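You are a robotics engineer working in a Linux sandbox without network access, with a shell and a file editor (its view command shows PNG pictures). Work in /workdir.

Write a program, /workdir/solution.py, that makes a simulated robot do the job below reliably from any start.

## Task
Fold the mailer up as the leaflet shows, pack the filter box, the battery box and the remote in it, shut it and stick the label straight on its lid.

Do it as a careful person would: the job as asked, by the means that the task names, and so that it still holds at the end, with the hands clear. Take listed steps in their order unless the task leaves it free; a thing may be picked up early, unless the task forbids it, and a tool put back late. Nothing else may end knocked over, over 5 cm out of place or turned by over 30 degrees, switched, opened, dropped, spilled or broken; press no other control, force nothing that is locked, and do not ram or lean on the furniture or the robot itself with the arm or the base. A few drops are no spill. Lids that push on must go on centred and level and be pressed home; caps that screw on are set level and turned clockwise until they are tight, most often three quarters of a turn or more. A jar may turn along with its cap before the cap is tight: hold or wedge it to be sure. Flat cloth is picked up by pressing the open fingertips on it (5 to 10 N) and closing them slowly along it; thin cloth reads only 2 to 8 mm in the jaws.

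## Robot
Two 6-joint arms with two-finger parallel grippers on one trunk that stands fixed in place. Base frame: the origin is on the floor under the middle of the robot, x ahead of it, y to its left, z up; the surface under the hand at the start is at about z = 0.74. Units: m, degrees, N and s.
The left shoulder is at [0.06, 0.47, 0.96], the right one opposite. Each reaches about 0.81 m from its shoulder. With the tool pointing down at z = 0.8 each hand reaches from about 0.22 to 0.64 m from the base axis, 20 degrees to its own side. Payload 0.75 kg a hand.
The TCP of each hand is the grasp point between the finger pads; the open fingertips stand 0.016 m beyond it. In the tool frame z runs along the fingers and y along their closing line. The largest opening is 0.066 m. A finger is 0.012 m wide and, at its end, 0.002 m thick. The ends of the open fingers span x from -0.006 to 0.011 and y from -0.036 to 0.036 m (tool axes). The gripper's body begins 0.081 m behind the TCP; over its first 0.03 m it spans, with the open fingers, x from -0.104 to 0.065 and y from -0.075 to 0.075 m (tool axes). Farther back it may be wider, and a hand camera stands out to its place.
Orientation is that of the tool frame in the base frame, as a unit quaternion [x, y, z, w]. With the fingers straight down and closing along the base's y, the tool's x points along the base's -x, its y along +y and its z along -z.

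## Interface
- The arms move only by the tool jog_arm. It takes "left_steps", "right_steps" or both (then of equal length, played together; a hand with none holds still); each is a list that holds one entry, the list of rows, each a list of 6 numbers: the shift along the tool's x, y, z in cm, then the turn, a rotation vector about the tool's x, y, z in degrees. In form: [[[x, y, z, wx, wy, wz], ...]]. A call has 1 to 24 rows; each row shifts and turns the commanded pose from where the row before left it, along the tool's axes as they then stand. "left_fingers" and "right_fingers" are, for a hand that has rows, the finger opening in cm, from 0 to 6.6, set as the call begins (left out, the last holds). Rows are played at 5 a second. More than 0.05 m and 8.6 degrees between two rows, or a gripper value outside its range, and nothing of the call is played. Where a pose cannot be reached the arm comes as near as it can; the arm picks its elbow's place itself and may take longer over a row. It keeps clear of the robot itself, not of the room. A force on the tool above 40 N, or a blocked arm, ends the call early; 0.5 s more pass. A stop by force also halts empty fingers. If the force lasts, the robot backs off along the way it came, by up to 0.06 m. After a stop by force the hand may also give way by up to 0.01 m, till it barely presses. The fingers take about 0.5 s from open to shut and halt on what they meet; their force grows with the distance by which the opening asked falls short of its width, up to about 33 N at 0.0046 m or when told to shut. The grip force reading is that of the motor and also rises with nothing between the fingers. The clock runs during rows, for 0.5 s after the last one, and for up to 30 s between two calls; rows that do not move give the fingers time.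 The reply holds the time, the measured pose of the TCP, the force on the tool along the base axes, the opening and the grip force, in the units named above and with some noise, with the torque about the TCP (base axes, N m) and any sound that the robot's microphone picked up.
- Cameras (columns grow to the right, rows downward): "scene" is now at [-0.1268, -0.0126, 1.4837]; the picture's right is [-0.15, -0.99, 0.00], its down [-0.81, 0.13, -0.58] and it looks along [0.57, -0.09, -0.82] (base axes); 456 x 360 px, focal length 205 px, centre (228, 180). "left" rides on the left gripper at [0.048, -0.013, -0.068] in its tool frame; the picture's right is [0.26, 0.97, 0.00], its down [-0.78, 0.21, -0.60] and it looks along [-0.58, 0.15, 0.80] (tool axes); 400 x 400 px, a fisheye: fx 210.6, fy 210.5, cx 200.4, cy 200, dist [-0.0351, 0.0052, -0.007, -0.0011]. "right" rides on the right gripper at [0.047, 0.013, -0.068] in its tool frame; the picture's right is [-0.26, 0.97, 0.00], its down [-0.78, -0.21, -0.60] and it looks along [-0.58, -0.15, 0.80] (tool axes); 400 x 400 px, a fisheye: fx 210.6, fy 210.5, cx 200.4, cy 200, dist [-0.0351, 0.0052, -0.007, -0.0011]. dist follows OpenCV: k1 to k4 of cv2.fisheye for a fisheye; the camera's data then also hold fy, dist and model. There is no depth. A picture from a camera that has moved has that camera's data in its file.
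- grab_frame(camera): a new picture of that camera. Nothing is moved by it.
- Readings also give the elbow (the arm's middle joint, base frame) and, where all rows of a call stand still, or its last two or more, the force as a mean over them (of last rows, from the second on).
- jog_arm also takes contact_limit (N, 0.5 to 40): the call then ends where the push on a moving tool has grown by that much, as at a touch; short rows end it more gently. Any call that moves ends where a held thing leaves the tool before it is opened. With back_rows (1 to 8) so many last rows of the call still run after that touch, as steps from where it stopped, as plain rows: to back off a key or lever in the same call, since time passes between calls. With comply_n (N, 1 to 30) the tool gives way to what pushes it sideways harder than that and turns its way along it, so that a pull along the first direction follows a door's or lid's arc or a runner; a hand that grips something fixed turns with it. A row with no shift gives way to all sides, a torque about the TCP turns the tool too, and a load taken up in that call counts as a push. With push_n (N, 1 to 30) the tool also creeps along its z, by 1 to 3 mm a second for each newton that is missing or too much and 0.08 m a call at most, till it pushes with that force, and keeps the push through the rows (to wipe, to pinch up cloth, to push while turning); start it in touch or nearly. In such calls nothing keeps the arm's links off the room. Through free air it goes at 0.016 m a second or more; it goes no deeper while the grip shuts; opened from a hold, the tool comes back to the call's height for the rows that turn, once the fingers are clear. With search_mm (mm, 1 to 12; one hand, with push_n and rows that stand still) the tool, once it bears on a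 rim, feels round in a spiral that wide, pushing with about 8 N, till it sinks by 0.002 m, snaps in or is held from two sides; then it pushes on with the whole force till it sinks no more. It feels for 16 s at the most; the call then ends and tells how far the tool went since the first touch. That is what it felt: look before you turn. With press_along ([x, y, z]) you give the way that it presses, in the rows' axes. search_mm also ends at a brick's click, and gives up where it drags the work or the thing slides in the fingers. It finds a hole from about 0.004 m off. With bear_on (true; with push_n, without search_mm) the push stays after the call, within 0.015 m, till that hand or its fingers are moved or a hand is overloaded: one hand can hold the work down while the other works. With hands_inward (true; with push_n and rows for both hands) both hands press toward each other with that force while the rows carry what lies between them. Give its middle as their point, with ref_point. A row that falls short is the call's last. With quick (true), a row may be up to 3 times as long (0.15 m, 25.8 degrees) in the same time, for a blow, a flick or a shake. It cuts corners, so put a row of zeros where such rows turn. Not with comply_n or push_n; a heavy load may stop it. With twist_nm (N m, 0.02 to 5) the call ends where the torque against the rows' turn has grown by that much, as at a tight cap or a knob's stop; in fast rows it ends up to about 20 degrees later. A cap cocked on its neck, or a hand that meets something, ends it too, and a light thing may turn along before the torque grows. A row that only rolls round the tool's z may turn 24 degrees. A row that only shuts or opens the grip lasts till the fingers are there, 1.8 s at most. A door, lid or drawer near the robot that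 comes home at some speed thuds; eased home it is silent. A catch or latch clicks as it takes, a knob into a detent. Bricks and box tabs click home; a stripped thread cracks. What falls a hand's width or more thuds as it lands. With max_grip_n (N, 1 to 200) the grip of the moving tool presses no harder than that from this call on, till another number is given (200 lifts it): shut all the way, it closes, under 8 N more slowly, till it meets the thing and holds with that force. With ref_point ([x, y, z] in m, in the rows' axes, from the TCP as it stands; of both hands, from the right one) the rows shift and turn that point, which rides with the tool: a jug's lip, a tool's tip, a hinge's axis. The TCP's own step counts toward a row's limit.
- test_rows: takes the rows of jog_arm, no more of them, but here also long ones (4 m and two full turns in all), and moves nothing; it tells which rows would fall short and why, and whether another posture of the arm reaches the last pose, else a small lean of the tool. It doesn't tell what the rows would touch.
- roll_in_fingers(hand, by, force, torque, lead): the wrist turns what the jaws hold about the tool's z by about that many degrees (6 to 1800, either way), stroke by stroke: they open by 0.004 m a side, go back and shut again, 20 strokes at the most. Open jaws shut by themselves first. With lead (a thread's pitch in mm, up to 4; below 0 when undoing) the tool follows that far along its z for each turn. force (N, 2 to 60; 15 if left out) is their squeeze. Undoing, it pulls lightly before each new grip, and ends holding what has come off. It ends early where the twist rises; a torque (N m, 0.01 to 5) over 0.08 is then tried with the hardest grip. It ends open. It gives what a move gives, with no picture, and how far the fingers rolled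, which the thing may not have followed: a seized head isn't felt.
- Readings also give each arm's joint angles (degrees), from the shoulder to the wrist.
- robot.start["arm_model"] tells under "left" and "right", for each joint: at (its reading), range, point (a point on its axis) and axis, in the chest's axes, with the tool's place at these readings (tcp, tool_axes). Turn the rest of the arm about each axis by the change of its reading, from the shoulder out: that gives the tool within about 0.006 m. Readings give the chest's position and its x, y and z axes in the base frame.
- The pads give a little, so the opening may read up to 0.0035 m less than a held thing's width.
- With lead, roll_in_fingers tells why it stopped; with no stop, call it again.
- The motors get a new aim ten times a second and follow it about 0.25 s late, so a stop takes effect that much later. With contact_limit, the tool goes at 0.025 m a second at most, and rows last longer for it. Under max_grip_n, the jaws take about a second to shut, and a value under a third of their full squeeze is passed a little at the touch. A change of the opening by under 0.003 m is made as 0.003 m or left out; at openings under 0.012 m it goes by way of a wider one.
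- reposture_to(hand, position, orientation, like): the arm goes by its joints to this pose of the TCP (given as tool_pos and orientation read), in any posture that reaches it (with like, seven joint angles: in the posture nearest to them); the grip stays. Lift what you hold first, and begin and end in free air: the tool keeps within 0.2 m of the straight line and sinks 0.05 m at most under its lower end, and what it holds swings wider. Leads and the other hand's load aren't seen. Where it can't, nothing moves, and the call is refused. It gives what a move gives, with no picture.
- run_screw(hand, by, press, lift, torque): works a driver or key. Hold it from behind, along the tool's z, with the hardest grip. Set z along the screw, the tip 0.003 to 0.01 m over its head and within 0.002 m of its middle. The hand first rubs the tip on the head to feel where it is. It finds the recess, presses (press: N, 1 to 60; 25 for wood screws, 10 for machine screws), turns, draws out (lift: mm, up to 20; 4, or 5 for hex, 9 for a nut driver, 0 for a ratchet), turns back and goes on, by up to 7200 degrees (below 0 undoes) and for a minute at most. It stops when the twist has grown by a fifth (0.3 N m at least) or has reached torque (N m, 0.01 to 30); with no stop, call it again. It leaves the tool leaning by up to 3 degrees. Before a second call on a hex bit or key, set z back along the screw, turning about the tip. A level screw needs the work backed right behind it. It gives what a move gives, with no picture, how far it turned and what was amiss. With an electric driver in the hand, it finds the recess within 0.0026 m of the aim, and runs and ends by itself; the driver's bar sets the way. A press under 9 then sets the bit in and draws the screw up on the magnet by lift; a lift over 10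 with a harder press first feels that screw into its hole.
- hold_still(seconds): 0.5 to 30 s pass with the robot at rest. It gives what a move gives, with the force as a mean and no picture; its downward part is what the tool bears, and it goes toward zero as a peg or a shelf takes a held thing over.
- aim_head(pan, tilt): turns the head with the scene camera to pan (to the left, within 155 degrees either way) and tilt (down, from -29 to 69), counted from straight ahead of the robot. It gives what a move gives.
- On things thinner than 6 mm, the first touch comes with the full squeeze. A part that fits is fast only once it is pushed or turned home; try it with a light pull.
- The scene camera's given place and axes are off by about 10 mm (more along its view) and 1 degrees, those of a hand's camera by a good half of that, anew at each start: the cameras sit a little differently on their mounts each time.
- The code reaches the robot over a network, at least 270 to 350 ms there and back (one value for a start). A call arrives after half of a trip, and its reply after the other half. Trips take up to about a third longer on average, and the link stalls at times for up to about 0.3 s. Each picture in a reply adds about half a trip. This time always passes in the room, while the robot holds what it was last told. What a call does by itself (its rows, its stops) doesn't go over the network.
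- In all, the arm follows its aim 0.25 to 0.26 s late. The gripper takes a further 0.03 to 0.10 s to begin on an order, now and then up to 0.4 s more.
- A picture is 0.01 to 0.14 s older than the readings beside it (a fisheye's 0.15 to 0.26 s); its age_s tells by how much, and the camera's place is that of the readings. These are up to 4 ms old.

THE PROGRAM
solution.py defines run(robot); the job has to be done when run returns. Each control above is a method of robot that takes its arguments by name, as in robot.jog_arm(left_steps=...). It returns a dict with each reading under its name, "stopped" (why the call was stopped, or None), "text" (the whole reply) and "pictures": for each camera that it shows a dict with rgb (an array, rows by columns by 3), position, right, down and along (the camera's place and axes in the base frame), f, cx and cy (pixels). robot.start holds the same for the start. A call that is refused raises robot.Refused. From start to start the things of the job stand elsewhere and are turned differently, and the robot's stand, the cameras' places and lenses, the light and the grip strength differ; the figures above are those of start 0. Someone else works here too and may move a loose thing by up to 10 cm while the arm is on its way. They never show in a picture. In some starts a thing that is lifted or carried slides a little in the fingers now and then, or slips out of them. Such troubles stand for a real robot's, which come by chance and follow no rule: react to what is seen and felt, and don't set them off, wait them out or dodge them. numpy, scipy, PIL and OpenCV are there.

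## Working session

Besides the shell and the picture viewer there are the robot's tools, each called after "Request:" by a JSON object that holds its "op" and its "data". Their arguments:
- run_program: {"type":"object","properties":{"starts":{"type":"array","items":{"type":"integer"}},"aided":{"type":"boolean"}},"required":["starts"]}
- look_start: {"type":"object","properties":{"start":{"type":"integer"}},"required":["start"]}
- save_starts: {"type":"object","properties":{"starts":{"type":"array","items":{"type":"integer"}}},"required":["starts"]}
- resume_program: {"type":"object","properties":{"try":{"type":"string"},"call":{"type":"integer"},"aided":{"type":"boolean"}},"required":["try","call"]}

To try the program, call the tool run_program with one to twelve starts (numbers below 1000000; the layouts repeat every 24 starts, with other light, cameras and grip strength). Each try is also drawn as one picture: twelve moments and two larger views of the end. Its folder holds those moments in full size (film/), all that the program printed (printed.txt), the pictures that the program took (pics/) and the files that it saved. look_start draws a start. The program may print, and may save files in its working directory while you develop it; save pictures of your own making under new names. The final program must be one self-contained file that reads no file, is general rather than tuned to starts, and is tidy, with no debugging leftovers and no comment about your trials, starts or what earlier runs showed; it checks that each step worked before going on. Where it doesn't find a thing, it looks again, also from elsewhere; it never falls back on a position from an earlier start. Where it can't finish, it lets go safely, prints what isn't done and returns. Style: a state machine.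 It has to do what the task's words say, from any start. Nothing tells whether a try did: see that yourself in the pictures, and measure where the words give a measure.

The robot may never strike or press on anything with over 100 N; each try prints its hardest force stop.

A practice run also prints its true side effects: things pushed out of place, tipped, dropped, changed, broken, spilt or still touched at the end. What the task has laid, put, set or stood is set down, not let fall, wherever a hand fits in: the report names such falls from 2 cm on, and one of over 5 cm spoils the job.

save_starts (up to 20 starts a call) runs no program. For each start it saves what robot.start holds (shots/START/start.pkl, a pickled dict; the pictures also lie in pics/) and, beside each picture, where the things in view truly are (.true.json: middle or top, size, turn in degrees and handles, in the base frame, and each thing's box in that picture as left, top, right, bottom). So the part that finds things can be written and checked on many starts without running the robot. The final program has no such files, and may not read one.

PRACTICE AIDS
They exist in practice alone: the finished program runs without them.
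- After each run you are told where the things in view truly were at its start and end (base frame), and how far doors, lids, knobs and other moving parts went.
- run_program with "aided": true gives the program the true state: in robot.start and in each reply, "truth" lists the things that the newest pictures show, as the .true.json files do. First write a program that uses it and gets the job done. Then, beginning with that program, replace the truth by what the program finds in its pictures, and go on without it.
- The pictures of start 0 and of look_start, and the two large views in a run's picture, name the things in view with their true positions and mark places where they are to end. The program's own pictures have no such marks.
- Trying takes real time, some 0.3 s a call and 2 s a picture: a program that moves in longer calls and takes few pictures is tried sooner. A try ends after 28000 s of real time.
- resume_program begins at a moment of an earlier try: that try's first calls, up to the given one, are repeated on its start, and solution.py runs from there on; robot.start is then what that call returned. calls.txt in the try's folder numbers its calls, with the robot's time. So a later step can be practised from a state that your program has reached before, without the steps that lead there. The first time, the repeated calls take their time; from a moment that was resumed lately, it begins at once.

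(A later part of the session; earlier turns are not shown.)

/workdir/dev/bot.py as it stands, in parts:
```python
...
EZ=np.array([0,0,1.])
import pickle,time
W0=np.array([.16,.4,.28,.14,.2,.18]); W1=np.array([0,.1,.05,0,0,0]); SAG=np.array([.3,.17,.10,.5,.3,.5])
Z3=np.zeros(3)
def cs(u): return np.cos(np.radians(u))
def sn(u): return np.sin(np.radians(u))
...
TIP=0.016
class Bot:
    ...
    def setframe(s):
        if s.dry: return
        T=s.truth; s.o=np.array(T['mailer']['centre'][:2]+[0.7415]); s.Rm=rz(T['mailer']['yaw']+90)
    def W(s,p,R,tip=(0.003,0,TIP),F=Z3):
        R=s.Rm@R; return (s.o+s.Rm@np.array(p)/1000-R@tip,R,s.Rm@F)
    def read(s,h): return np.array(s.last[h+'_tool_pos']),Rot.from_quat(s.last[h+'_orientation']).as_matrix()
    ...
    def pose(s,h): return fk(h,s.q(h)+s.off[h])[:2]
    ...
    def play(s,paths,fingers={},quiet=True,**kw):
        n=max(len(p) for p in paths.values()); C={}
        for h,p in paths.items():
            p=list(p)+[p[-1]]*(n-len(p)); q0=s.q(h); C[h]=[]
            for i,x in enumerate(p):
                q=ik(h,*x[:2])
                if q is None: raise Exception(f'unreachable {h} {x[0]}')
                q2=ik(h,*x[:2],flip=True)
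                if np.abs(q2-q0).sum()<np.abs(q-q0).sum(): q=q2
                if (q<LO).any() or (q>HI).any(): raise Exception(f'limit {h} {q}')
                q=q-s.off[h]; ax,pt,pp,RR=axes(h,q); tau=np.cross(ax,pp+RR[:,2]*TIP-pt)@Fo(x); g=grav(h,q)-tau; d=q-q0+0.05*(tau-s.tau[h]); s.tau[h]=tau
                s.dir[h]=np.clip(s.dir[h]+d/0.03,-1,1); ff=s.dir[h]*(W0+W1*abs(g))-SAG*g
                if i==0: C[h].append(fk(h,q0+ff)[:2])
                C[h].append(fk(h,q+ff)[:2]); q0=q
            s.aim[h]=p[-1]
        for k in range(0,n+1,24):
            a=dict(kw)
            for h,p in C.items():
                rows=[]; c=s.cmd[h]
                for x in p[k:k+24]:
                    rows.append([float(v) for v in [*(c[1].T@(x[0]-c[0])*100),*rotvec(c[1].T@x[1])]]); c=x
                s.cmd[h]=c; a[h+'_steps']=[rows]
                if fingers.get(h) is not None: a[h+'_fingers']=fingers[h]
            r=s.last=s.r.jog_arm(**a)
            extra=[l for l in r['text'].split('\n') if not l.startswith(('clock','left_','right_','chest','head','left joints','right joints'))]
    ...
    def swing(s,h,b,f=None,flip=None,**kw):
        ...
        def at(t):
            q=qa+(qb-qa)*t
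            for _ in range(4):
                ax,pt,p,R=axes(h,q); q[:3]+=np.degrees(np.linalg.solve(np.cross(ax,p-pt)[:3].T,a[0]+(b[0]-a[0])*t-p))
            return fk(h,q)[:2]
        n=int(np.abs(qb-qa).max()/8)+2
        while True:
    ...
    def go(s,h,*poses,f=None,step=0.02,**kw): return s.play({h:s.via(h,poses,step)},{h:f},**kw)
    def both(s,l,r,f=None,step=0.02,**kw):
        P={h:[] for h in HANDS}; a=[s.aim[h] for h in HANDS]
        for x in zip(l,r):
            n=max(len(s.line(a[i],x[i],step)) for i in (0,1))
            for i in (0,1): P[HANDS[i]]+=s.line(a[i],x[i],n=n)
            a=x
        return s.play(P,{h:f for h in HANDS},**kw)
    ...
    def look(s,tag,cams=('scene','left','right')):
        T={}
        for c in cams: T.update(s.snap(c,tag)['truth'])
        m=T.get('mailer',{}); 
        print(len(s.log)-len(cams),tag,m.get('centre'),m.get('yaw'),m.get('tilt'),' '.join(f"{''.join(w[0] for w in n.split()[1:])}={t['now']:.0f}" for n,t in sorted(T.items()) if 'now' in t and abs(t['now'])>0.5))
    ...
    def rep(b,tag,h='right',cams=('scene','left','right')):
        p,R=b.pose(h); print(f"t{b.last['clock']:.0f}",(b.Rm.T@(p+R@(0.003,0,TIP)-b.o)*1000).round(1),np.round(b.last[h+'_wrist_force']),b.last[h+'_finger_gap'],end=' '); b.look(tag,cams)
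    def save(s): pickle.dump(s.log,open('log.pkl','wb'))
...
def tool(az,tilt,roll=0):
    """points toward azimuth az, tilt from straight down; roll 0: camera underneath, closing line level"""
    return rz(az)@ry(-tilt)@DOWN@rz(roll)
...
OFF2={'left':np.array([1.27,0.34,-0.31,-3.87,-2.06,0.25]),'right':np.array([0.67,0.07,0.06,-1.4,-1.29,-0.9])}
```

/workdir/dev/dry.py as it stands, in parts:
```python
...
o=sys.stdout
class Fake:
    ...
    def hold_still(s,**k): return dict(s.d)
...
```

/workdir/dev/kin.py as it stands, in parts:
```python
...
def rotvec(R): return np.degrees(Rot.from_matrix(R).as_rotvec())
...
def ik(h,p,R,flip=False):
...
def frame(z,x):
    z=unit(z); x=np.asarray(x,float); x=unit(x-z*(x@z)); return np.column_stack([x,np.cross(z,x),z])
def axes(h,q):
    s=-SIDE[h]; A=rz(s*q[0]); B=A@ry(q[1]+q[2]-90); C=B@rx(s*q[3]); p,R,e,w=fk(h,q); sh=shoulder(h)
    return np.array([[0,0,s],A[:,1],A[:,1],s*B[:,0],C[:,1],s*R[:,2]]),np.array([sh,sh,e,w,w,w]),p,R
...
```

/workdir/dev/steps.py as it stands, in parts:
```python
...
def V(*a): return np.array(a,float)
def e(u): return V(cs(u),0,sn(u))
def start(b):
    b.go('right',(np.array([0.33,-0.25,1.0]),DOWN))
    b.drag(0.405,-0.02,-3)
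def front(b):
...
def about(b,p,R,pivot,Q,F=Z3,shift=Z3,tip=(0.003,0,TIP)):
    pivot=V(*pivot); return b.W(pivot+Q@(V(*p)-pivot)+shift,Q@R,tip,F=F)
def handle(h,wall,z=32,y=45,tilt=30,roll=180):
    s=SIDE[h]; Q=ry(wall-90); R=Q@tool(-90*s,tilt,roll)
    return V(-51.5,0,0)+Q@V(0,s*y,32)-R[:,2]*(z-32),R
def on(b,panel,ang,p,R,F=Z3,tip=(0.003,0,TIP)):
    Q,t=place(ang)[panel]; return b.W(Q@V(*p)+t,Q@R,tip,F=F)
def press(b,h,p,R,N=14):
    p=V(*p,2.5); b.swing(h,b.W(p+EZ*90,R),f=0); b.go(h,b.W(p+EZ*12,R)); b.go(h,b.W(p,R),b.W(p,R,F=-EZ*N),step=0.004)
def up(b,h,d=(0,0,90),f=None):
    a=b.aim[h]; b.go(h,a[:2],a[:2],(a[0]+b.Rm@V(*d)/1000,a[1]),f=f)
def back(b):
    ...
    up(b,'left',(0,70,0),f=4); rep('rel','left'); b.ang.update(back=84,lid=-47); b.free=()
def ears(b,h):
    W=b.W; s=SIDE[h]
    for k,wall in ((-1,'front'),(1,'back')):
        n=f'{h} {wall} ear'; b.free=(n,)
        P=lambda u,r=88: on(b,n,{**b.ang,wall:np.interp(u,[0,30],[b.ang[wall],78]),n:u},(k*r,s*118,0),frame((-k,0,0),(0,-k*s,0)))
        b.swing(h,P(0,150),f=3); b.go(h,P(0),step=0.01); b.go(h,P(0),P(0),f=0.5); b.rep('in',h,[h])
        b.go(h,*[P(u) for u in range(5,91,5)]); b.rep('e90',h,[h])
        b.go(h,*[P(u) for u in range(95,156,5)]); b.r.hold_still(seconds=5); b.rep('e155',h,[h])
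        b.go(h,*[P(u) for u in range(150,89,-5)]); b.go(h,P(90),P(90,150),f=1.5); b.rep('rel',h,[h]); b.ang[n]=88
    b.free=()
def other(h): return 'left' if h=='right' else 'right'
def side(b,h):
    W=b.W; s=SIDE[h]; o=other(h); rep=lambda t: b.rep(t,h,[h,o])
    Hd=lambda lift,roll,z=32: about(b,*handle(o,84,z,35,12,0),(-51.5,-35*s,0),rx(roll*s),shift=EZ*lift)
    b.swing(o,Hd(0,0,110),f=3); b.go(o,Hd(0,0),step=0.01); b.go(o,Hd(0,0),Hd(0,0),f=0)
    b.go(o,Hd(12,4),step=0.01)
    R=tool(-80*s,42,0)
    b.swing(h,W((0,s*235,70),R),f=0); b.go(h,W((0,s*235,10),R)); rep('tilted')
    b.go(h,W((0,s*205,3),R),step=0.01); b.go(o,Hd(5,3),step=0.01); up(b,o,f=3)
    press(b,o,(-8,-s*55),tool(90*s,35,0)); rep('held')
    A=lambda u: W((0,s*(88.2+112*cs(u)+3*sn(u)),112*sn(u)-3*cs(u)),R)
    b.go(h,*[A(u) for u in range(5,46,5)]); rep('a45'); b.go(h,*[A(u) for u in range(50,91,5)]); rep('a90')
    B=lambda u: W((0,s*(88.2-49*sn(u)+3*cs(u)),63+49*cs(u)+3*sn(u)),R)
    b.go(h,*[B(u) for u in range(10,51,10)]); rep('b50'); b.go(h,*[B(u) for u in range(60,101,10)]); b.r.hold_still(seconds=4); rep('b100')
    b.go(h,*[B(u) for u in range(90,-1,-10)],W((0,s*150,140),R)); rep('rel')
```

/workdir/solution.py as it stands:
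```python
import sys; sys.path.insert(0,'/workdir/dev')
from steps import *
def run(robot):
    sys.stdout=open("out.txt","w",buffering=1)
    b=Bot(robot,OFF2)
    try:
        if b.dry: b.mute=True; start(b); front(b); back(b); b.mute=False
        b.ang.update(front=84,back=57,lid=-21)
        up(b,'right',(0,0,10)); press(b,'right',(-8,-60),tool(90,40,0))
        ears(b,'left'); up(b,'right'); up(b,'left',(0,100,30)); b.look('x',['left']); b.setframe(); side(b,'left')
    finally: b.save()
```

```bash
cd /workdir && python - <<'E'
s=open('dev/steps.py').read()
s=s.replace("wall:np.interp(u,[0,30],[b.ang[wall],78])","wall:86")
s=s.replace("b.swing(h,P(0,150),f=3); b.go(h,P(0),step=0.01);","x=k*(51.5+28*cs(b.ang[wall])); R=frame((0,0,-1),(0,-k*s,0))\n        b.swing(h,W((x,s*175,120),R),f=4); b.go(h,W((x,s*175,30),R),W((x,s*120,30),R),P(0),step=0.01); b.ang[wall]=86;")
s=s.replace("P(90),P(90,150),f=1.5)","P(90),P(90,135),W((0,s*120,110),b.Rm.T@P(90)[1]),f=1.5)").replace("range(95,156,5)","range(95,151,5)")
open('dev/steps.py','w').write(s)
E
python dev/dry.py 2
```

```text
[10, 70] {'l-sing': (-12, '')}
[10, 72] {'l:front': (0, 'f+')}
[10, 73] {'l:front': (-2, 'f+')}
[10, 70] {'l:left wing': (-2, 'f-')}
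[10, 70] {'l:lid': (3, 'cam'), 'l:left wing': (-13, 'f-'), 'r:right wing': (-1, 'rail')}
['dry.py:45', 'solution.py:10', 'steps.py:71', 'bot.py:89', 'bot.py:43'] Exception('limit left [ 46.627  43.284  75.141   3.485  64.102 177.535]')
```

```bash
cd /workdir && python - <<'E'
s=open('dev/steps.py').read()
s=s.replace("frame((-k,0,0),(0,-k*s,0)))","rx(-s*max(0,u-120))@frame((-k,0,0),(0,-k*s,0)))")
s=s.replace("range(95,151,5)])","range(95,156,5)],f=1.2)").replace("[1]),f=1.5)","[1]),f=1.6)")
open('dev/steps.py','w').write(s)
E
python dev/dry.py 2
```

```text
[10, 70] {'l-sing': (-12, '')}
[10, 72] {'l:front': (-3, 'f+')}
[10, 70] {'l:left wing': (-2, 'f-')}
[10, 70] {'l:lid': (3, 'cam'), 'l:left wing': (-13, 'f-'), 'r:right wing': (-1, 'rail')}
['dry.py:45', 'solution.py:10', 'steps.py:71', 'bot.py:89', 'bot.py:43'] Exception('limit left [ 46.627  43.284  75.141   3.485  64.102 177.535]')
```

```bash
cd /workdir && sed -i 's/(0,-k\*s,0)/(0,s,0)/g' dev/steps.py && python dev/dry.py 2
```

```text
[10, 70] {'l-sing': (-12, '')}
[10, 72] {'l:front': (-3, 'f+')}
[10, 70] {'l:left wing': (-2, 'f+')}
[10, 70] {'l:lid': (6, 'brk'), 'l:left wing': (-13, 'f+'), 'r:right wing': (-1, 'rail')}
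[10, 71] {'l:lid': (-7, 'brk'), 'l:left wing': (-6, 'f+'), 'l:tuck': (-24, 'brk')}
[10, 71] {'l:tuck': (-18, 'brk'), 'l:left wing': (-1, 'brk')}
[10, 72] {'l:lid': (-12, 'brk'), 'l:tuck': (-14, 'brk'), 'l:left wing': (-6, 'brk'), 'l:back': (-4, 'f-')}
[10, 73] {'l:back': (5, 'f-'), 'l:lid': (1, 'f-'), 'l:tuck': (-12, 'brk')}
[10, 73] {'l:tuck': (-15, 'brk'), 'l:lid': (-7, 'brk'), 'l:left wing': (-1, 'brk')}
[10, 45] {'r:right wing': (-3, 'rail')}
[10, 79] {'r:front': (-2, 'f+')}
[10, 82] {'r:front': (3, 'f+')}
[10, 83] {'r:front': (-1, 'f+')}
[84, 43] {'r:right wing': (-2, 'rail'), 'r:lid': (7, 'rail')}
[84, 43] {'r:right wing': (-6, 'rail')}
[10, 86] {'r:right wing': (-3, 'rail')}
dry ok
```

Request:
{"op": "resume_program", "data": {"try": "026_start2", "call": 114, "aided": true}}

```text
start 2: the program crashed; ended at 277 s after 26 calls; force stops 0; side effects: spares mailer is still touched; spares mailer left back ear is still touched; spares mailer left dust is still touched; picture: runs/027_start2/film.png
truly, at the start (base frame, m): mailer middle [0.347, 0.01, 0.741], turned -69.0 degrees; filter box middle [0.444, 0.343, 0.756], turned 108.0 degrees; mailer inside top [0.351, 0.011, 0.743], turned -69.0 degrees; battery box middle [0.368, 0.319, 0.756], turned 115.0 degrees; remote middle [0.518, 0.367, 0.756], turned 102.0 degrees; label middle [0.389, -0.322, 0.815], turned -76.0 degrees; order board middle [0.449, 0.345, 0.744], turned 108.0 degrees; mailer left lid wing middle [0.465, 0.162, 0.741], turned to 0.0 degrees (shut 90.0, open 0.0); mailer left back ear middle [0.385, 0.139, 0.741], turned to 0.0 degrees (shut 90.0, open 0.0); mailer front wall middle [0.27, -0.02, 0.741], turned to 0.0 degrees (shut 90.0, open 0.0); mailer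 left inner wall middle [0.28, 0.186, 0.741], turned to -0.0 degrees (shut 90.0, open 0.0); mailer left front ear middle [0.233, 0.081, 0.741], turned to -0.0 degrees (shut 90.0, open 0.0); mailer left wall top middle [0.292, 0.154, 0.741], turned to -0.0 degrees (shut 90.0, open 0.0); mailer right front ear middle [0.309, -0.12, 0.741], turned to -0.0 degrees (shut 90.0, open 0.0); mailer left outer wall middle [0.304, 0.122, 0.741], turned to -0.0 degrees (shut 90.0, open 0.0); mailer right outer wall middle [0.39, -0.102, 0.741], turned to -0.0 degrees (shut 90.0, open 0.0)
truly, at the end (base frame, m): mailer middle [0.374, -0.018, 0.742], turned -86.0 degrees; filter box middle [0.444, 0.343, 0.756], turned 108.0 degrees; mailer inside top [0.378, -0.018, 0.743], turned -86.0 degrees; battery box middle [0.368, 0.319, 0.756], turned 115.0 degrees; remote middle [0.518, 0.367, 0.756], turned 102.0 degrees; label middle [0.389, -0.322, 0.815], turned -76.0 degrees; mailer left back ear middle [0.417, 0.091, 0.773], turned to 18.3 degrees (shut 90.0, open 0.0); mailer right outer wall middle [0.383, -0.138, 0.742], turned to 0.5 degrees (shut 90.0, open 0.0); mailer right front ear middle [0.321, -0.13, 0.77], turned to -1.0 degrees (shut 90.0, open 0.0); mailer left lid wing middle [0.465, 0.088, 0.84], turned to -5.8 degrees (shut 90.0, open 0.0); mailer left outer wall middle [0.366, 0.101, 0.742], turned to 0.1 degrees (shut 90.0, open 0.0); mailer right back ear middle [0.439, -0.122, 0.771], turned to -1.4 degrees (shut 90.0, open 0.0); mailer front wall middle [0.314, -0.023, 0.771], turned to 73.0 degrees (shut 90.0, open 0.0); mailer left wall top middle [0.364, 0.136, 0.742], turned to -0.1 degrees (shut 90.0, open 0.0); mailer left front ear middle [0.33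, 0.065, 0.777], turned to 85.8 degrees (shut 90.0, open 0.0); mailer back wall middle [0.432, -0.015, 0.773], turned to 78.6 degrees (shut 90.0, open 0.0)
truly, parts that move: mailer left lid wing turns from 90 (shut) to 0 (open) degrees: 0 at the start, -13 to 33.9 on the way, -5.8 at the end; mailer left back ear turns from 90 (shut) to 0 (open) degrees: 0 at the start, 0 to 18.5 on the way, 18.3 at the end; mailer front wall turns from 90 (shut) to 0 (open) degrees: 0 at the start, 0 to 87 on the way, 73 at the end; mailer left inner wall turns from 90 (shut) to 0 (open) degrees: -0 at the start, -0.1 to -0 on the way, -0 at the end; mailer left front ear turns from 90 (shut) to 0 (open) degrees: -0 at the start, -3.2 to 146.3 on the way, 85.8 at the end; mailer left wall top turns from 90 (shut) to 0 (open) degrees: -0 at the start, -0.1 to -0 on the way, -0.1 at the end; mailer right front ear turns from 90 (shut) to 0 (open) degrees: -0 at the start, -1.1 to -0 on the way, -1 at the end; mailer left outer wall turns from 90 (shut) to 0 (open) degrees: -0 at the start, -0 to 0.6 on the way, 0.1 at the end
Traceback (most recent call last):
  File "solution.py", line 10, in run
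    ears(b,'left'); up(b,'right'); up(b,'left',(0,100,30)); b.look('x',['left']); b.setframe(); side(b,'left')
    ~~~~^^^^^^^^^^
  File "/workdir/dev/steps.py", line 71, in ears
    b.go(h,*[P(u) for u in range(5,91,5)]); b.rep('e90',h,[h])
    ~~~~^^^^^^^^^^^^^^^^^^^^^^^^^^^^^^^^^^
  File "/workdir/dev/bot.py", line 89, in go
    def go(s,h,*poses,f=None,step=0.02,**kw): return s.play({h:s.via(h,poses,step)},{h:f},**kw)
                                                     ~~~~~~^^^^^^^^^^^^^^^^^^^^^^^^^^^^^^^^^^^^
  File "/workdir/dev/bot.py", line 62, in play
    raise Exception('stopped')
Exception: stopped
```

```bash
cd /workdir && dev/o
```

```text
t238 [-54.3 119.   36.3] [ 6. -7. -7.] 0.0058 1 in [0.377, -0.019, 0.741] -88.0 0 bw=60 fw=78 lfe=-3 rbe=-1 rfe=-1 row=1
t245 [-21.4  87.1  38.7] [-9. 14.  6.] 0.0049 2 e90 [0.375, -0.018, 0.741] -87.0 0 bw=60 fw=86 lfe=90 rbe=-1 rfe=-1 rwt=1
t250 [-38.9  57.   37.3] [-1.  4.  5.] 0.0122 3 e155 [0.375, -0.018, 0.741] -87.0 0 bw=60 fw=73 lfe=146 rbe=-1 rfe=-1
t262 [  0.1 120.5 108.2] [ 11. -13.  -5.] 0.0159 4 rel [0.375, -0.018, 0.741] -87.0 0 bw=60 fw=73 lfe=86 rbe=-1 rfe=-1 rwt=1
t274 [ 60.8 124.4  38.8] [17. -9.  0.] 0.0055 5 in [0.375, -0.019, 0.741] -87.0 0 bw=78 fw=73 lbe=5 lfe=86 llw=-13 rbe=-1 rfe=-1
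   ! ['stopped in row 6 (left hand): the held thing left the tool; the commanded pose is now the measured one']
140 276.9 s jog_arm
```

```bash
cd /workdir
python - <<'E'
s=open('dev/bot.py').read()
s=s.replace("        for k in range(0,n+1,24):\n","        k=0\n        while k<=n:\n")
s=s.replace("                raise Exception('stopped')\n","""                if 'left the tool' not in r['text']: raise Exception('stopped')
                k+=max(int(r['text'].split('stopped in row ')[1].split()[0])-2,0)
            else: k+=24
""")
open('dev/bot.py','w').write(s)
s=open('dev/steps.py').read()
s=s.replace("def ears(b,h):","def ears(b,h,which=((-1,'front'),(1,'back'))):").replace("in ((-1,'front'),(1,'back')):","in which:")
open('dev/steps.py','w').write(s)
E
cat > solution.py <<'E'
import sys; sys.path.insert(0,'/workdir/dev')
from steps import *
def run(robot):
    sys.stdout=open("out.txt","w",buffering=1)
    b=Bot(robot,OFF2)
    try:
        if b.dry: b.mute=True; start(b); front(b); back(b); b.mute=False
        b.ang.update(front=84,back=57,lid=-21)
        ears(b,'left',[(1,'back')]); up(b,'right'); up(b,'left',(0,100,30)); b.look('x',['left']); b.setframe(); side(b,'left')
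    except Exception as e:
        if b.dry: raise
        import traceback; print([f.lineno for f in traceback.extract_tb(e.__traceback__)],repr(e)); b.look('err')
    finally: b.save()
E
grep ' 26[0-9]\.' runs/027_start2/calls.txt
```

```text
134 262.4 s jog_arm
135 262.6 s grab_frame
136 267.9 s jog_arm
```

Request:
{"op": "resume_program", "data": {"try": "027_start2", "call": 135, "aided": true}}

```text
start 2: the program ran to its end; ended at 363 s after 53 calls; force stops 0; side effects: none; picture: runs/028_start2/film.png
truly, at the start (base frame, m): mailer middle [0.347, 0.01, 0.741], turned -69.0 degrees; filter box middle [0.444, 0.343, 0.756], turned 108.0 degrees; mailer inside top [0.351, 0.011, 0.743], turned -69.0 degrees; battery box middle [0.368, 0.319, 0.756], turned 115.0 degrees; remote middle [0.518, 0.367, 0.756], turned 102.0 degrees; label middle [0.389, -0.322, 0.815], turned -76.0 degrees; order board middle [0.449, 0.345, 0.744], turned 108.0 degrees; mailer left lid wing middle [0.465, 0.162, 0.741], turned to 0.0 degrees (shut 90.0, open 0.0); mailer left back ear middle [0.385, 0.139, 0.741], turned to 0.0 degrees (shut 90.0, open 0.0); mailer front wall middle [0.27, -0.02, 0.741], turned to 0.0 degrees (shut 90.0, open 0.0); mailer left inner wall middle [0.28, 0.186, 0.741], turned to -0.0 degrees (shut 90.0, open 0.0); mailer left front ear middle [0.233, 0.081, 0.741], turned to -0.0 degrees (shut 90.0, open 0.0); mailer left wall top middle [0.292, 0.154, 0.741], turned to -0.0 degrees (shut 90.0, open 0.0); mailer right front ear middle [0.309, -0.12, 0.741], turned to -0.0 degrees (shut 90.0, open 0.0); mailer left outer wall middle [0.304, 0.122, 0.741], turned to -0.0 degrees (shut 90.0, open 0.0); mailer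 right outer wall middle [0.39, -0.102, 0.741], turned to -0.0 degrees (shut 90.0, open 0.0)
truly, at the end (base frame, m): mailer middle [0.444, -0.017, 0.741], turned -81.0 degrees; filter box middle [0.444, 0.343, 0.756], turned 108.0 degrees; mailer inside top [0.448, -0.016, 0.743], turned -81.0 degrees; battery box middle [0.368, 0.319, 0.756], turned 115.0 degrees; remote middle [0.518, 0.367, 0.756], turned 102.0 degrees; label middle [0.389, -0.322, 0.815], turned -76.0 degrees; mailer right front ear middle [0.408, -0.131, 0.771], turned to 1.3 degrees (shut 90.0, open 0.0); mailer front wall middle [0.39, -0.025, 0.773], turned to 84.0 degrees (shut 90.0, open 0.0); mailer right outer wall middle [0.463, -0.135, 0.742], turned to 0.5 degrees (shut 90.0, open 0.0); mailer right wall top middle [0.469, -0.169, 0.742], turned to 0.8 degrees (shut 90.0, open 0.0); mailer left inner wall middle [0.416, 0.157, 0.791], turned to -3.5 degrees (shut 90.0, open 0.0); mailer right inner wall middle [0.474, -0.203, 0.743], turned to 0.9 degrees (shut 90.0, open 0.0); mailer left front ear middle [0.399, 0.064, 0.774], turned to 85.9 degrees (shut 90.0, open 0.0); mailer left wall top middle [0.421, 0.127, 0.775], turned to 0.4 degrees (shut 90.0, open 0.0); mailer right back ear middle [0.53, -0.112, 0.765], turned to -0.6 degrees (shut 90.0, open 0.0); mailer left outer wall middle [0.426, 0.098, 0.757], turned to 30.2 degrees (shut 90.0, open 0.0)
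truly, parts that move: mailer left lid wing turns from 90 (shut) to 0 (open) degrees: 0 at the start, -10.4 to 10.2 on the way, -2.3 at the end; mailer left back ear turns from 90 (shut) to 0 (open) degrees: 0 at the start, 0 to 118.3 on the way, 68.7 at the end; mailer front wall turns from 90 (shut) to 0 (open) degrees: 0 at the start, 0 to 92.7 on the way, 84 at the end; mailer left inner wall turns from 90 (shut) to 0 (open) degrees: -0 at the start, -46.5 to 3.6 on the way, -3.5 at the end; mailer left front ear turns from 90 (shut) to 0 (open) degrees: -0 at the start, -3.2 to 146.3 on the way, 85.9 at the end; mailer left wall top turns from 90 (shut) to 0 (open) degrees: -0 at the start, -0.1 to 7.2 on the way, 0.4 at the end; mailer right front ear turns from 90 (shut) to 0 (open) degrees: -0 at the start, -1.1 to 2.9 on the way, 1.3 at the end; mailer left outer wall turns from 90 (shut) to 0 (open) degrees: -0 at the start, -0 to 71 on the way, 30.2 at the end
```

```bash
cd /workdir && dev/o
```

```text
t276 [ 60.7 123.6  37.8] [16. -9. -5.] 0.0052 1 in [0.375, -0.019, 0.742] -87.0 0 bw=80 fw=73 lbe=8 lfe=86 llw=-10 rbe=-1 rfe=-1
   ! ['stopped in row 5 (left hand): the held thing left the tool; the commanded pose is now the measured one']
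t286 [25.8 82.9 49.7] [-13.  17.   1.] 0.0049 2 e90 [0.372, -0.019, 0.744] -84.0 2 bw=77 fw=73 lbe=94 lfe=86 llw=-2 rbe=-1 rfe=-1 row=2 rwt=1
t290 [44.2 52.4 49.2] [-18.  20.   2.] 0.0119 3 e155 [0.372, -0.036, 0.742] -82.0 0 bw=58 fw=73 lbe=118 lfe=86 llw=-2 l=-27 rbe=-1 rfe=-1 row=1
t303 [  3.1 116.4 118.2] [ 13. -15.  -2.] 0.0159 4 rel [0.371, -0.036, 0.741] -82.0 0 bw=57 fw=73 lbe=69 lfe=86 llw=-2 rbe=-1 rfe=-1 rwt=1
5 x [0.371, -0.036, 0.741] -82.0 0 bw=57 fw=73 lfe=86 l=-27 rbe=-1 rfe=-1 rlw=-34 rwt=1
t326 [  2.8 230.8  17.8] [-7.  3.  8.] 0.0 6 tilted [0.372, -0.036, 0.754] -83.0 6 bw=56 fw=79 lbe=69 lfe=86 rbe=-1 rfe=-1 riw=1 row=3 rwt=1
t339 [  3.8 200.9  10.2] [-4.  5.  5.] 0.0 8 held [0.427, -0.023, 0.741] -76.0 0 bw=55 fw=92 lbe=68 lfe=87 liw=-21 llw=-2 low=32 rbe=-1 rfe=1 riw=1 rwt=1
t343 [  2.3 166.3  84.4] [ 2.  3. -9.] 0.0 10 a45 [0.425, -0.023, 0.754] -75.0 5 bw=55 fw=91 lbe=68 lfe=86 low=40 lwt=7 rfe=1 riw=1 row=3
t347 [  1.3  87.2 123.2] [-8. 10.  4.] 0.0 12 a90 [0.428, -0.025, 0.771] -75.0 12 bw=55 fw=90 lbe=77 lfe=88 liw=4 low=71 lwt=5 rfe=1 riw=4 row=3
t350 [  1.4  49.3 109.6] [-8. 11.  3.] 0.0 14 b50 [0.444, -0.017, 0.741] -81.0 0 fw=84 lbe=69 lfe=86 liw=-4 low=30 rbe=-1 rfe=1 riw=1 rwt=1
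t352 [ 0.1 35.9 68.9] [ 2. -1.  4.] 0.0 16 b100 [0.444, -0.017, 0.741] -81.0 0 bw=52 fw=84 lbe=69 lfe=86 liw=-4 low=30 rbe=-1 rfe=1 riw=1
t362 [  0.8 146.3 147.6] [ 10. -11.  -7.] 0.0 18 rel [0.444, -0.017, 0.741] -81.0 0 fw=84 lfe=86 liw=-4 low=30 rbe=-1 rfe=1 riw=1 rwt=1
188 362.7 s grab_frame
```

```bash
cd /workdir && python - <<'E'
s=open('dev/steps.py').read()
s=s[:s.index('def press(b')]
s+='''def other(h): return 'left' if h=='right' else 'right'
def home(h): return V(0.33,0.24*SIDE[h],0.90)
def backed(a,d): return (a[0]-a[1][:,2]*d/1000,a[1])
def leave(b,h,d=70,f=None):
    a=b.aim[h]; b.go(h,a[:2],a[:2],backed(a,d),f=f); b.go(h,(home(h),a[1]))
def come(b,h,a,d=70,f=None,flip=None):
    b.swing(h,(home(h),a[1]),f=f,flip=flip); b.go(h,backed(a,d)); b.go(h,a,step=0.01)
def press(b,h,p=(12,45),N=14):
    s=SIDE[h]; R=tool(-60*s,35,0); p=V(p[0],p[1]*s,2.5); come(b,h,b.W(p+EZ*12,R),100,0); b.go(h,b.W(p,R),b.W(p,R,F=-EZ*N),step=0.004)
def up(b,h,d=(0,0,90),f=None):
    a=b.aim[h]; b.go(h,a[:2],a[:2],(a[0]+b.Rm@V(*d)/1000,a[1]),f=f)
def Hd(b,h,lift=0,roll=0,N=0,wall=86):
    s=SIDE[h]; return about(b,*handle(h,wall,32,45,18,0),(-51.5,45*s,0),rx(-roll*s),shift=EZ*lift,F=-EZ*N)
def grab(b,h):
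    b.free=('front',); come(b,h,Hd(b,h,wall=80),60,3.5); b.go(h,Hd(b,h),Hd(b,h),f=0)
def back(b):
    W=b.W; rep=lambda t: b.rep(t,'left',['scene','left']); b.ang['front']=84
    grab(b,'right'); b.o[0]=0.365; b.Rm=rz(5); b.go('right',Hd(b,'right',22,7),step=0.01)
    S=lambda y: W((174,y,3),tool(-90,57,-90),(0.003,0.034,TIP))
    come(b,'left',S(145),40,6.6,True); rep('tilted')
    b.go('left',S(109),step=0.01); b.go('right',Hd(b,'right',1,1),step=0.01); leave(b,'right',f=3); rep('down'); b.setframe(); b.free=()
    press(b,'right')
    b.go('left',*[S(109)]*4,f=0); rep('shut')
    p,R=b.pose('left'); t=b.Rm.T@(p+R@(0.003,0,TIP)-b.o)*1000; gy=77.3+(t[1]-77.3)/cs(33); gx=51.5+np.hypot(t[0]-51.5,t[2]-(t[1]-77.3)*0.65); print('grasp',gx,gy)
    G=lambda u,lid=0,F=Z3: on(b,'left wing',{'back':u,'lid':lid,'left wing':np.interp(u,[15,50],[33,0])},(gx,gy,0),tool(-90,90,-90),F)
    b.go('left',*[G(u) for u in range(15,81,5)]); rep('b80'); b.ang['back']=80; leave(b,'right',100); rep('alone'); b.ang['back']=0
    b.go('left',*[G(u) for u in range(85,121,5)]); rep('b120')
    b.go('left',*[G(u) for u in range(123,142,3)]); b.r.hold_still(seconds=6); rep('b141')
    b.go('left',*[G(u) for u in range(136,83,-4)]); rep('b84')
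    b.ang['back']=84; leave(b,'left',f=4); rep('rel'); b.setframe()
def ears(b,h):
    W=b.W; s=SIDE[h]; rep=lambda t: b.rep(t,h,[h]); press(b,other(h))
    for k,wall,tilt in ((-1,'front',5),(1,'back',42)):
        n=f'{h} {wall} ear'; b.free=(n,)
        P=lambda u: on(b,n,{wall:86,n:u},(k*85,s*116,0),ry(90*k)@tool(-90*s,tilt,0))
        come(b,h,P(0),55,3); b.go(h,P(0),P(0),f=0.6)
        b.go(h,*[P(u) for u in range(5,91,5)]); b.r.hold_still(seconds=3); rep('e90')
        b.go(h,*[P(u) for u in range(85,54,-5)]); leave(b,h,55,1.6); b.ang[n]=50
    for k,wall,az in ((-1,'front',-100),(1,'back',-55)):
        n=f'{h} {wall} ear'; b.free=(n,); R=tool(s*az,42,0)
        P=lambda u: W((k*(53-33*sn(u)+6*cs(u)),s*(85+33*cs(u)+6*sn(u)),14),R)
        come(b,h,P(20),70,0)
        b.go(h,*[P(u) for u in range(30,91,10)]); rep('s90')
        b.go(h,*[P(u) for u in range(100,156,5)]); b.r.hold_still(seconds=5); rep('s155')
        b.go(h,*[P(u) for u in range(150,79,-10)]); leave(b,h); rep('rel'); b.ang[n]=88
    b.free=(); leave(b,other(h),100); b.setframe()
def side(b,h):
    W=b.W; s=SIDE[h]; o=other(h); rep=lambda t: b.rep(t,h,[h,o])
    grab(b,o); b.go(o,Hd(b,o,12,4),step=0.01)
    R=tool(-75*s,42,0)
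    come(b,h,W((0,s*235,8),R),50,0); rep('tilted')
    b.go(h,W((0,s*208,4),R),step=0.01)
    A=lambda u: W((0,s*(88.2+112*cs(u)+3*sn(u)),112*sn(u)-3*cs(u)),R)
    b.go(h,A(10)); b.go(o,Hd(b,o),Hd(b,o,N=8,wall=89),step=0.01); rep('held')
    b.go(h,*[A(u) for u in range(15,46,5)]); rep('a45'); b.go(h,*[A(u) for u in range(50,91,5)]); rep('a90')
    B=lambda u: W((0,s*(88.2-49*sn(u)+3*cs(u)),63+49*cs(u)+3*sn(u)),R)
    b.go(h,*[B(u) for u in range(10,51,10)]); rep('b50'); b.go(h,*[B(u) for u in range(60,101,10)]); b.r.hold_still(seconds=4); rep('b100')
    b.go(h,*[B(u) for u in range(90,-1,-10)]); leave(b,h); rep('rel')
'''
open('dev/steps.py','w').write(s)
E
cat > dev/mk <<'E'
#!/bin/bash
# mk "dry prefix" "body"
cat > /workdir/solution.py <<F
import sys; sys.path.insert(0,'/workdir/dev')
from steps import *
def run(robot):
    sys.stdout=open("out.txt","w",buffering=1)
    b=Bot(robot,OFF2)
    try:
        if b.dry: b.mute=True; start(b); front(b); $1; b.mute=False
        $2
    except Exception as e:
        if b.dry: raise
        import traceback; print([f.lineno for f in traceback.extract_tb(e.__traceback__)],repr(e)); b.look('err')
    finally: b.save()
F
python /workdir/dev/dry.py 2
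E
chmod +x dev/mk; dev/mk pass "back(b); ears(b,'left'); side(b,'left')"
```

```text
[61, 48] {'l-sing': (-10, '')}
[50, 48] {'r-sing': (-1, ''), 'r:right front ear': (3, 'cam')}
[63, 50] {'r:right front ear': (-4, 'cam'), 'r:front': (5, 'rail')}
[67, 46] {'l:left wing': (-2, 'f+'), 'r:right front ear': (-2, 'cam'), 'r:right wing': (6, 'rail')}
[50, 48] {'r:right wing': (0, 'rail'), 'r:right front ear': (3, 'cam')}
[73, 50] {'r:right front ear': (-4, 'cam'), 'r:right wing': (-1, 'rail')}
[77, 48] {'r:right wing': (1, 'rail'), 'l-sing': (-11, '')}
[8, 77] {'l:left wing': (6, 'f-')}
[8, 78] {'l:left wing': (-1, 'f+'), 'l-sing': (-8, ''), 'l-jump': (-159, 'q5=-4')}
[8, 79] {'l-sing': (0, '')}
[79, 46] {'l-sing': (-4, '')}
[83, 48] {'l-sing': (-11, '')}
[8, 84] {'l:left wing': (-4, 'rail')}
[8, 85] {'l:left wing': (-7, 'rail'), 'l:left back ear': (5, 'f+')}
[86, 46] {'l:left wing': (-3, 'rail')}
[83, 48] {'l-sing': (-2, '')}
['dry.py:45', 'solution.py:8', 'steps.py:84', 'bot.py:92', 'bot.py:43'] Exception('limit left [  47.76    32.627  118.467  173.403   13.156 -175.239]')
```

```bash
cd /workdir && cat >> dev/kin.py <<'E'
QLO=np.array([-170,-100,38,-168,-100,-168]); QHI=np.array([170,67,170,168,120,168]); TIPV=np.array([0.003,0,0.016])
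def follow(h,q0,p,R):
    q=np.array(q0,float); goal=p+R@TIPV; bound=np.zeros(6,bool)
    for _ in range(12):
        ax,pt,pp,RR=axes(h,q); tip=pp+RR@TIPV; bound|=(q<QLO)|(q>QHI)
        J=np.vstack([np.cross(ax,tip-pt).T*300,ax.T,np.eye(6)*0.08,np.diag(bound*100.)])
        e=np.r_[np.degrees(goal-tip)*300,rotvec(R@RR.T),(q0-q)*0.08,bound*100*(np.where(q-QLO<QHI-q,QLO,QHI)-q)]
        d=np.linalg.lstsq(J,e,rcond=None)[0]; q+=d*min(1,15/(abs(d).max()+1e-9))
        if abs(d).max()<0.003 and not ((q<QLO-.1)|(q>QHI+.1)).any(): break
    return q,np.linalg.norm(e[3:6])
E
python - <<'E'
s=open('dev/bot.py').read()
i=s.index("                q=ik(h,*x[:2])\n"); j=s.index("                q=q-s.off[h]; ax")
s=s[:i]+"""                q,err=follow(h,q0+s.off[h],*x[:2]); worst=max(worst,err)
"""+s[j:]
s=s.replace("; C={}\n","; C={}; worst=0\n").replace("        k=0\n","        k=0\n        if worst>3: print('   turned off by',round(worst),file=sys.stderr if s.dry and not s.mute else sys.stdout)\n").replace("import pickle,time","import pickle,time,sys")
open('dev/bot.py','w').write(s)
s=open('dev/steps.py').read()
s=s.replace("handle(h,wall,32,45,18,0),(-51.5,45*s,0)","handle(h,wall,36,35,28,0),(-51.5,37*s,0)")
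s=s.replace("b.go('right',Hd(b,'right',1,1),step=0.01); leave(b,'right',f=3); rep('down'); b.setframe(); b.free=()\n    press(b,'right')\n","b.go('right',Hd(b,'right'),Hd(b,'right',N=6),step=0.01); rep('down'); b.free=('front','left wing')\n")
s=s.replace("leave(b,'right',100); rep('alone')","leave(b,'right',70,3); rep('alone')")
s=s.replace("; press(b,other(h))","; grab(b,other(h)); b.go(other(h),Hd(b,other(h),N=6))").replace("((-1,'front',5),(1,'back',42))","((1,'back',42),)").replace("b.free=(n,)","b.free=(n,'front')")
s=s.replace("(1,'back',-55)","(1,'back',-30)").replace("come(b,h,P(20),70,0)\n        b.go(h,*[P(u) for u in range(30,91,10)])","u0=b.ang.get(n,0)-30; come(b,h,P(u0),70,0)\n        b.go(h,*[P(u) for u in range(u0,91,10)])")
s=s.replace("b.free=(); leave(b,other(h),100); b.setframe()\n","b.free=('front',)\n").replace("grab(b,o); b.go(o,Hd(b,o,12,4)","b.go(o,Hd(b,o,12,4)")
open('dev/steps.py','w').write(s)
E
dev/mk pass "back(b); ears(b,'left'); side(b,'left')"
```

```text
[61, 48] {'l-sing': (-11, '')}
[8, 76] {'l:left wing': (6, 'f-')}
[8, 77] {'l:left wing': (-1, 'f+'), 'l-sing': (-12, ''), 'l-jump': (-31, 'q5=-7')}
[8, 78] {'hands': (3, 'r.brk/rail')}
[78, 46] {'l-sing': (-4, '')}
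[82, 48] {'l-sing': (-11, '')}
[8, 83] {'l:left wing': (-4, 'rail')}
[8, 84] {'l:left wing': (-7, 'rail'), 'l:left back ear': (6, 'f+')}
[85, 46] {'l:left wing': (-3, 'rail')}
[8, 84] {'l:tuck': (7, 'brk')}
[8, 97] {'l:left wing': (3, 'rail')}
[8, 98] {'l:left wing': (6, 'rail')}
dry ok   turned off by 4
```

Request:
{"op": "resume_program", "data": {"try": "021_start2", "call": 69, "aided": true}}

```text
start 2: the program ran to its end; ended at 242 s after 57 calls; force stops 0; side effects: spares mailer front is still touched; picture: runs/029_start2/film.png
truly, at the start (base frame, m): mailer middle [0.347, 0.01, 0.741], turned -69.0 degrees; filter box middle [0.444, 0.343, 0.756], turned 108.0 degrees; mailer inside top [0.351, 0.011, 0.743], turned -69.0 degrees; battery box middle [0.368, 0.319, 0.756], turned 115.0 degrees; remote middle [0.518, 0.367, 0.756], turned 102.0 degrees; label middle [0.389, -0.322, 0.815], turned -76.0 degrees; order board middle [0.449, 0.345, 0.744], turned 108.0 degrees; mailer left lid wing middle [0.465, 0.162, 0.741], turned to 0.0 degrees (shut 90.0, open 0.0); mailer left back ear middle [0.385, 0.139, 0.741], turned to 0.0 degrees (shut 90.0, open 0.0); mailer front wall middle [0.27, -0.02, 0.741], turned to 0.0 degrees (shut 90.0, open 0.0); mailer left inner wall middle [0.28, 0.186, 0.741], turned to -0.0 degrees (shut 90.0, open 0.0); mailer left front ear middle [0.233, 0.081, 0.741], turned to -0.0 degrees (shut 90.0, open 0.0); mailer left wall top middle [0.292, 0.154, 0.741], turned to -0.0 degrees (shut 90.0, open 0.0); mailer right front ear middle [0.309, -0.12, 0.741], turned to -0.0 degrees (shut 90.0, open 0.0); mailer left outer wall middle [0.304, 0.122, 0.741], turned to -0.0 degrees (shut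 90.0, open 0.0); mailer right outer wall middle [0.39, -0.102, 0.741], turned to -0.0 degrees (shut 90.0, open 0.0)
truly, at the end (base frame, m): mailer middle [0.301, -0.023, 0.742], turned -87.0 degrees; filter box middle [0.444, 0.343, 0.756], turned 108.0 degrees; mailer inside top [0.305, -0.023, 0.743], turned -87.0 degrees; battery box middle [0.368, 0.319, 0.756], turned 115.0 degrees; label middle [0.389, -0.322, 0.815], turned -76.0 degrees; mailer front wall middle [0.248, -0.025, 0.773], turned to 86.7 degrees (shut 90.0, open 0.0); mailer left back ear middle [0.375, 0.088, 0.752], turned to 0.0 degrees (shut 90.0, open 0.0); mailer left outer wall middle [0.295, 0.097, 0.742], turned to 0.4 degrees (shut 90.0, open 0.0); mailer right front ear middle [0.252, -0.133, 0.771], turned to -1.1 degrees (shut 90.0, open 0.0); mailer left wall top middle [0.294, 0.132, 0.742], turned to -0.0 degrees (shut 90.0, open 0.0); mailer left lid wing middle [0.422, 0.083, 0.811], turned to 6.3 degrees (shut 90.0, open 0.0); mailer left inner wall middle [0.292, 0.166, 0.742], turned to -0.0 degrees (shut 90.0, open 0.0); mailer left front ear middle [0.242, 0.082, 0.771], turned to -1.4 degrees (shut 90.0, open 0.0); mailer right outer wall middle [0.306, -0.143, 0.742], turned to 0.3 degrees (shut 90.0, open 0.0); mailer back wall middle [0.382, -0.019, 0.752], turned to 20.0 degrees (shut 90.0, open 0.0); mailer lid middle [0.429, -0.017, 0.81], turned to 49.4 degrees (shut 90.0, open 0.0)
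truly, parts that move: mailer left lid wing turns from 90 (shut) to 0 (open) degrees: 0 at the start, -1.6 to 33 on the way, 6.3 at the end; mailer left back ear turns from 90 (shut) to 0 (open) degrees: 0 at the start, 0 to 0 on the way, 0 at the end; mailer front wall turns from 90 (shut) to 0 (open) degrees: 0 at the start, 0 to 107.9 on the way, 86.7 at the end; mailer left inner wall turns from 90 (shut) to 0 (open) degrees: -0 at the start, -0 to -0 on the way, -0 at the end; mailer left front ear turns from 90 (shut) to 0 (open) degrees: -0 at the start, -1.6 to -0 on the way, -1.4 at the end; mailer left wall top turns from 90 (shut) to 0 (open) degrees: -0 at the start, -0 to -0 on the way, -0 at the end; mailer right front ear turns from 90 (shut) to 0 (open) degrees: -0 at the start, -1.2 to -0 on the way, -1.1 at the end; mailer left outer wall turns from 90 (shut) to 0 (open) degrees: -0 at the start, -0.1 to 2.5 on the way, 0.4 at the end
```

```bash
cd /workdir && dev/o
```

```text
t166 [173.3 126.2  30.4] [-13.   5.   7.] 0.0655 1 tilted [0.361, -0.02, 0.767] -87.0 7 fw=84 lfe=-1 rfe=-1 row=1
t171 [173.3  90.2  29.5] [-12.   6.   5.] 0.0658 3 down [0.362, -0.02, 0.744] -87.0 2 fw=89 lfe=-1 llw=3 row=1
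t174 [173.9  90.1  30. ] [-3. -0. -2.] 0.0017 5 shut [0.363, -0.02, 0.747] -87.0 6 fw=92 lfe=-1 llw=33 l=-4 row=1
grasp 175.77326431171196 92.51707387376214
t182 [ 88.9 100.4 128.8] [15.  1. -9.] 0.002 7 b80 [0.36, -0.02, 0.752] -86.0 12 bw=50 fw=100 llw=5 low=2 l=20 rfe=-1 row=3
t188 [ 75.7  93.1 127.5] [ 8. -2. -8.] 0.0017 9 alone [0.344, -0.033, 0.754] -83.0 13 bw=43 llw=-2 l=25 rfe=-1
t192 [ -9.4  92.4 108. ] [ 4. -2.  6.] 0.002 11 b120 [0.289, -0.037, 0.748] -84.0 7 bw=47 lfe=-1 l=66 rlw=1
t196 [-45.3  92.8  78.2] [ 4. -3.  3.] 0.0017 13 b141 [0.257, -0.038, 0.742] -84.0 1 bw=41 lfe=-1 l=99 rlw=1
t207 [ 64.1  93.4 121.8] [-10.   3.   6.] 0.0017 15 b84 [0.314, -0.022, 0.757] -91.0 17 bw=22 llw=6 l=47 rlw=1
t213 [-11.9 244.3 153.8] [  8.  -3. -13.] 0.0397 17 rel [0.304, -0.023, 0.741] -86.0 0 llw=6 rfe=-1 rlw=1
   turned off by 14
[8, 77, 89, 55, 68, 54] Refused('row 18 steps farther than a row can; nothing moved')
19 err [0.301, -0.023, 0.742] -87.0 0 bw=20 fw=87 lfe=-1 llw=6 l=49 rfe=-1
125 242.1 s grab_frame
```

```bash
cd /workdir
python - <<'E'
s=open('dev/steps.py').read()
i=s.index("def back(b)"); j=s.index("def ears")
s=s[:i]+'''def back(b):
    W=b.W; rep=lambda t: b.rep(t,'left',['scene','left']); b.ang['front']=84; n='left back ear'
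    grab(b,'right'); b.o[0]=0.365; b.Rm=rz(5); b.go('right',Hd(b,'right',16,5),step=0.01)
    R=tool(-115,90,-90); R0=rx(45)@R
    S=lambda y,z=3: W((88,y,z),R0,(0.003,0.016,TIP))
    come(b,'left',S(145),40,3.0,True); rep('tilted')
    G=lambda u,z=0,tip=TIPV: on(b,n,{'back':u,n:np.interp(u,[0,65,115,141],[45,0,0,-25])},(88,100,0),R,tip=tip)
    up_=lambda a,z: (a[0]+EZ*z/1000,a[1])
    b.go('left',S(112),step=0.01); rep('under'); b.free=('front','left back ear','left wing')
    b.both([up_(G(0),12)],[Hd(b,'right',8,2)]); b.go('left',b.aim['left'],f=0); rep('shut')
    b.both([G(10)],[Hd(b,'right')]); rep('down')
    b.go('left',*[G(u) for u in range(15,46,5)]); rep('b45')
    b.go('left',*[G(u) for u in range(50,91,5)]); rep('b90'); b.ang['back']=90; leave(b,'right',70,3); rep('alone'); b.ang['back']=0
    b.go('left',*[G(u) for u in range(95,121,5)]); rep('b120')
    b.go('left',*[G(u) for u in range(123,145,3)]); b.r.hold_still(seconds=6); rep('b144')
    b.go('left',*[G(u) for u in range(136,83,-4)]); rep('b84')
    b.ang['back']=84; leave(b,'left',f=3); rep('rel'); b.setframe()
def measure(b,h='left'):
    s=SIDE[h]; grab(b,other(h)); n=f'{h} front ear'; b.free=(n,'front')
    P=lambda u,r=88: on(b,n,{'front':86,n:u},(-r,s*116,0),ry(-90)@tool(-90*s,0,0))
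    for r in (135,88):
        come(b,h,P(0,r),40,3); b.go(h,P(0,r),P(0,r),f=0.4)
        for u in (5,10,20,30,45,60,60,90,120,120,110,90,70,50):
            b.go(h,P(u,r)); t=b.last[h+'_wrist_torque']; f=b.last[h+'_wrist_force']; b.last=b.r.hold_still(seconds=2); p,R=b.pose(h)
            print(u,t,f,b.last[h+'_wrist_torque'][2],((p-b.aim[h][0])*1000).round(1),rotvec(R@b.aim[h][1].T).round(2))
        b.look('m',[h]); leave(b,h,50,1.5)
'''+s[j:]
open('dev/steps.py','w').write(s)
s=open('dev/bot.py').read()
s=s.replace("return fk(h,q)[:2]\n","return (*fk(h,q)[:2],Z3,q)\n").replace("q,err=follow(h,q0+s.off[h],*x[:2]);","q,err=(x[3],0) if len(x)>3 else follow(h,q0+s.off[h],*x[:2]);").replace("s.aim[h]=p[-1]","s.aim[h]=p[-1][:3]")
open('dev/bot.py','w').write(s)
E
dev/mk pass "back(b); measure(b)"
```

```text
[62, 48] {'l-sing': (-11, '')}
[69, 46] {'l:back': (7, 'f+')}
[78, 48] {'hands': (1, 'l.brk/brk')}
[78, 48] {'hands': (-13, 'l.brk/brk')}
[8, 78] {'hands': (-17, 'l.brk/brk')}
[8, 80] {'hands': (-18, 'l.brk/brk')}
[8, 80] {'hands': (-15, 'l.brk/brk')}
[8, 80] {'hands': (-6, 'r.brk/brk')}
[8, 80] {'hands': (7, 'l.brk/brk')}
[8, 80] {'hands': (-10, 'l.rail/brk')}
[8, 80] {'hands': (-21, 'l.rail/brk')}
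[8, 80] {'hands': (-19, 'l.rail/brk')}
[8, 80] {'hands': (-16, 'l.rail/brk')}
[8, 80] {'hands': (-12, 'r.brk/rail')}
[8, 80] {'hands': (-8, 'r.brk/rail')}
[8, 80] {'hands': (5, 'l.rail/brk')}
[78, 48] {'hands': (-13, 'r.brk/brk')}
[78, 48] {'hands': (-20, 'r.brk/brk')}
[8, 78] {'hands': (-19, 'r.brk/brk')}
[8, 80] {'hands': (-18, 'r.brk/brk')}
[8, 80] {'hands': (-10, 'r.brk/brk')}
[8, 80] {'hands': (3, 'r.brk/brk')}
[8, 80] {'hands': (4, 'l.rail/brk')}
[8, 80] {'hands': (-11, 'l.rail/brk')}
[8, 80] {'hands': (-9, 'l.rail/brk')}
[8, 80] {'hands': (-4, 'l.rail/brk')}
[8, 80] {'hands': (3, 'r.brk/rail')}
dry ok   turned off by 4
   turned off by 4
```

```bash
cd /workdir && sed -i 's/handle(h,wall,36,35,28,0),(-51.5,37\*s,0)/handle(h,wall,36,45,22,180),(-51.5,45*s,0)/' dev/steps.py; dev/mk pass "back(b); measure(b)"
```

```text
[62, 48] {'l-sing': (-11, '')}
[69, 46] {'l:back': (7, 'f+')}
[8, 80] {'hands': (7, 'r.cam/rail')}
dry ok   turned off by 4
   turned off by 4
```

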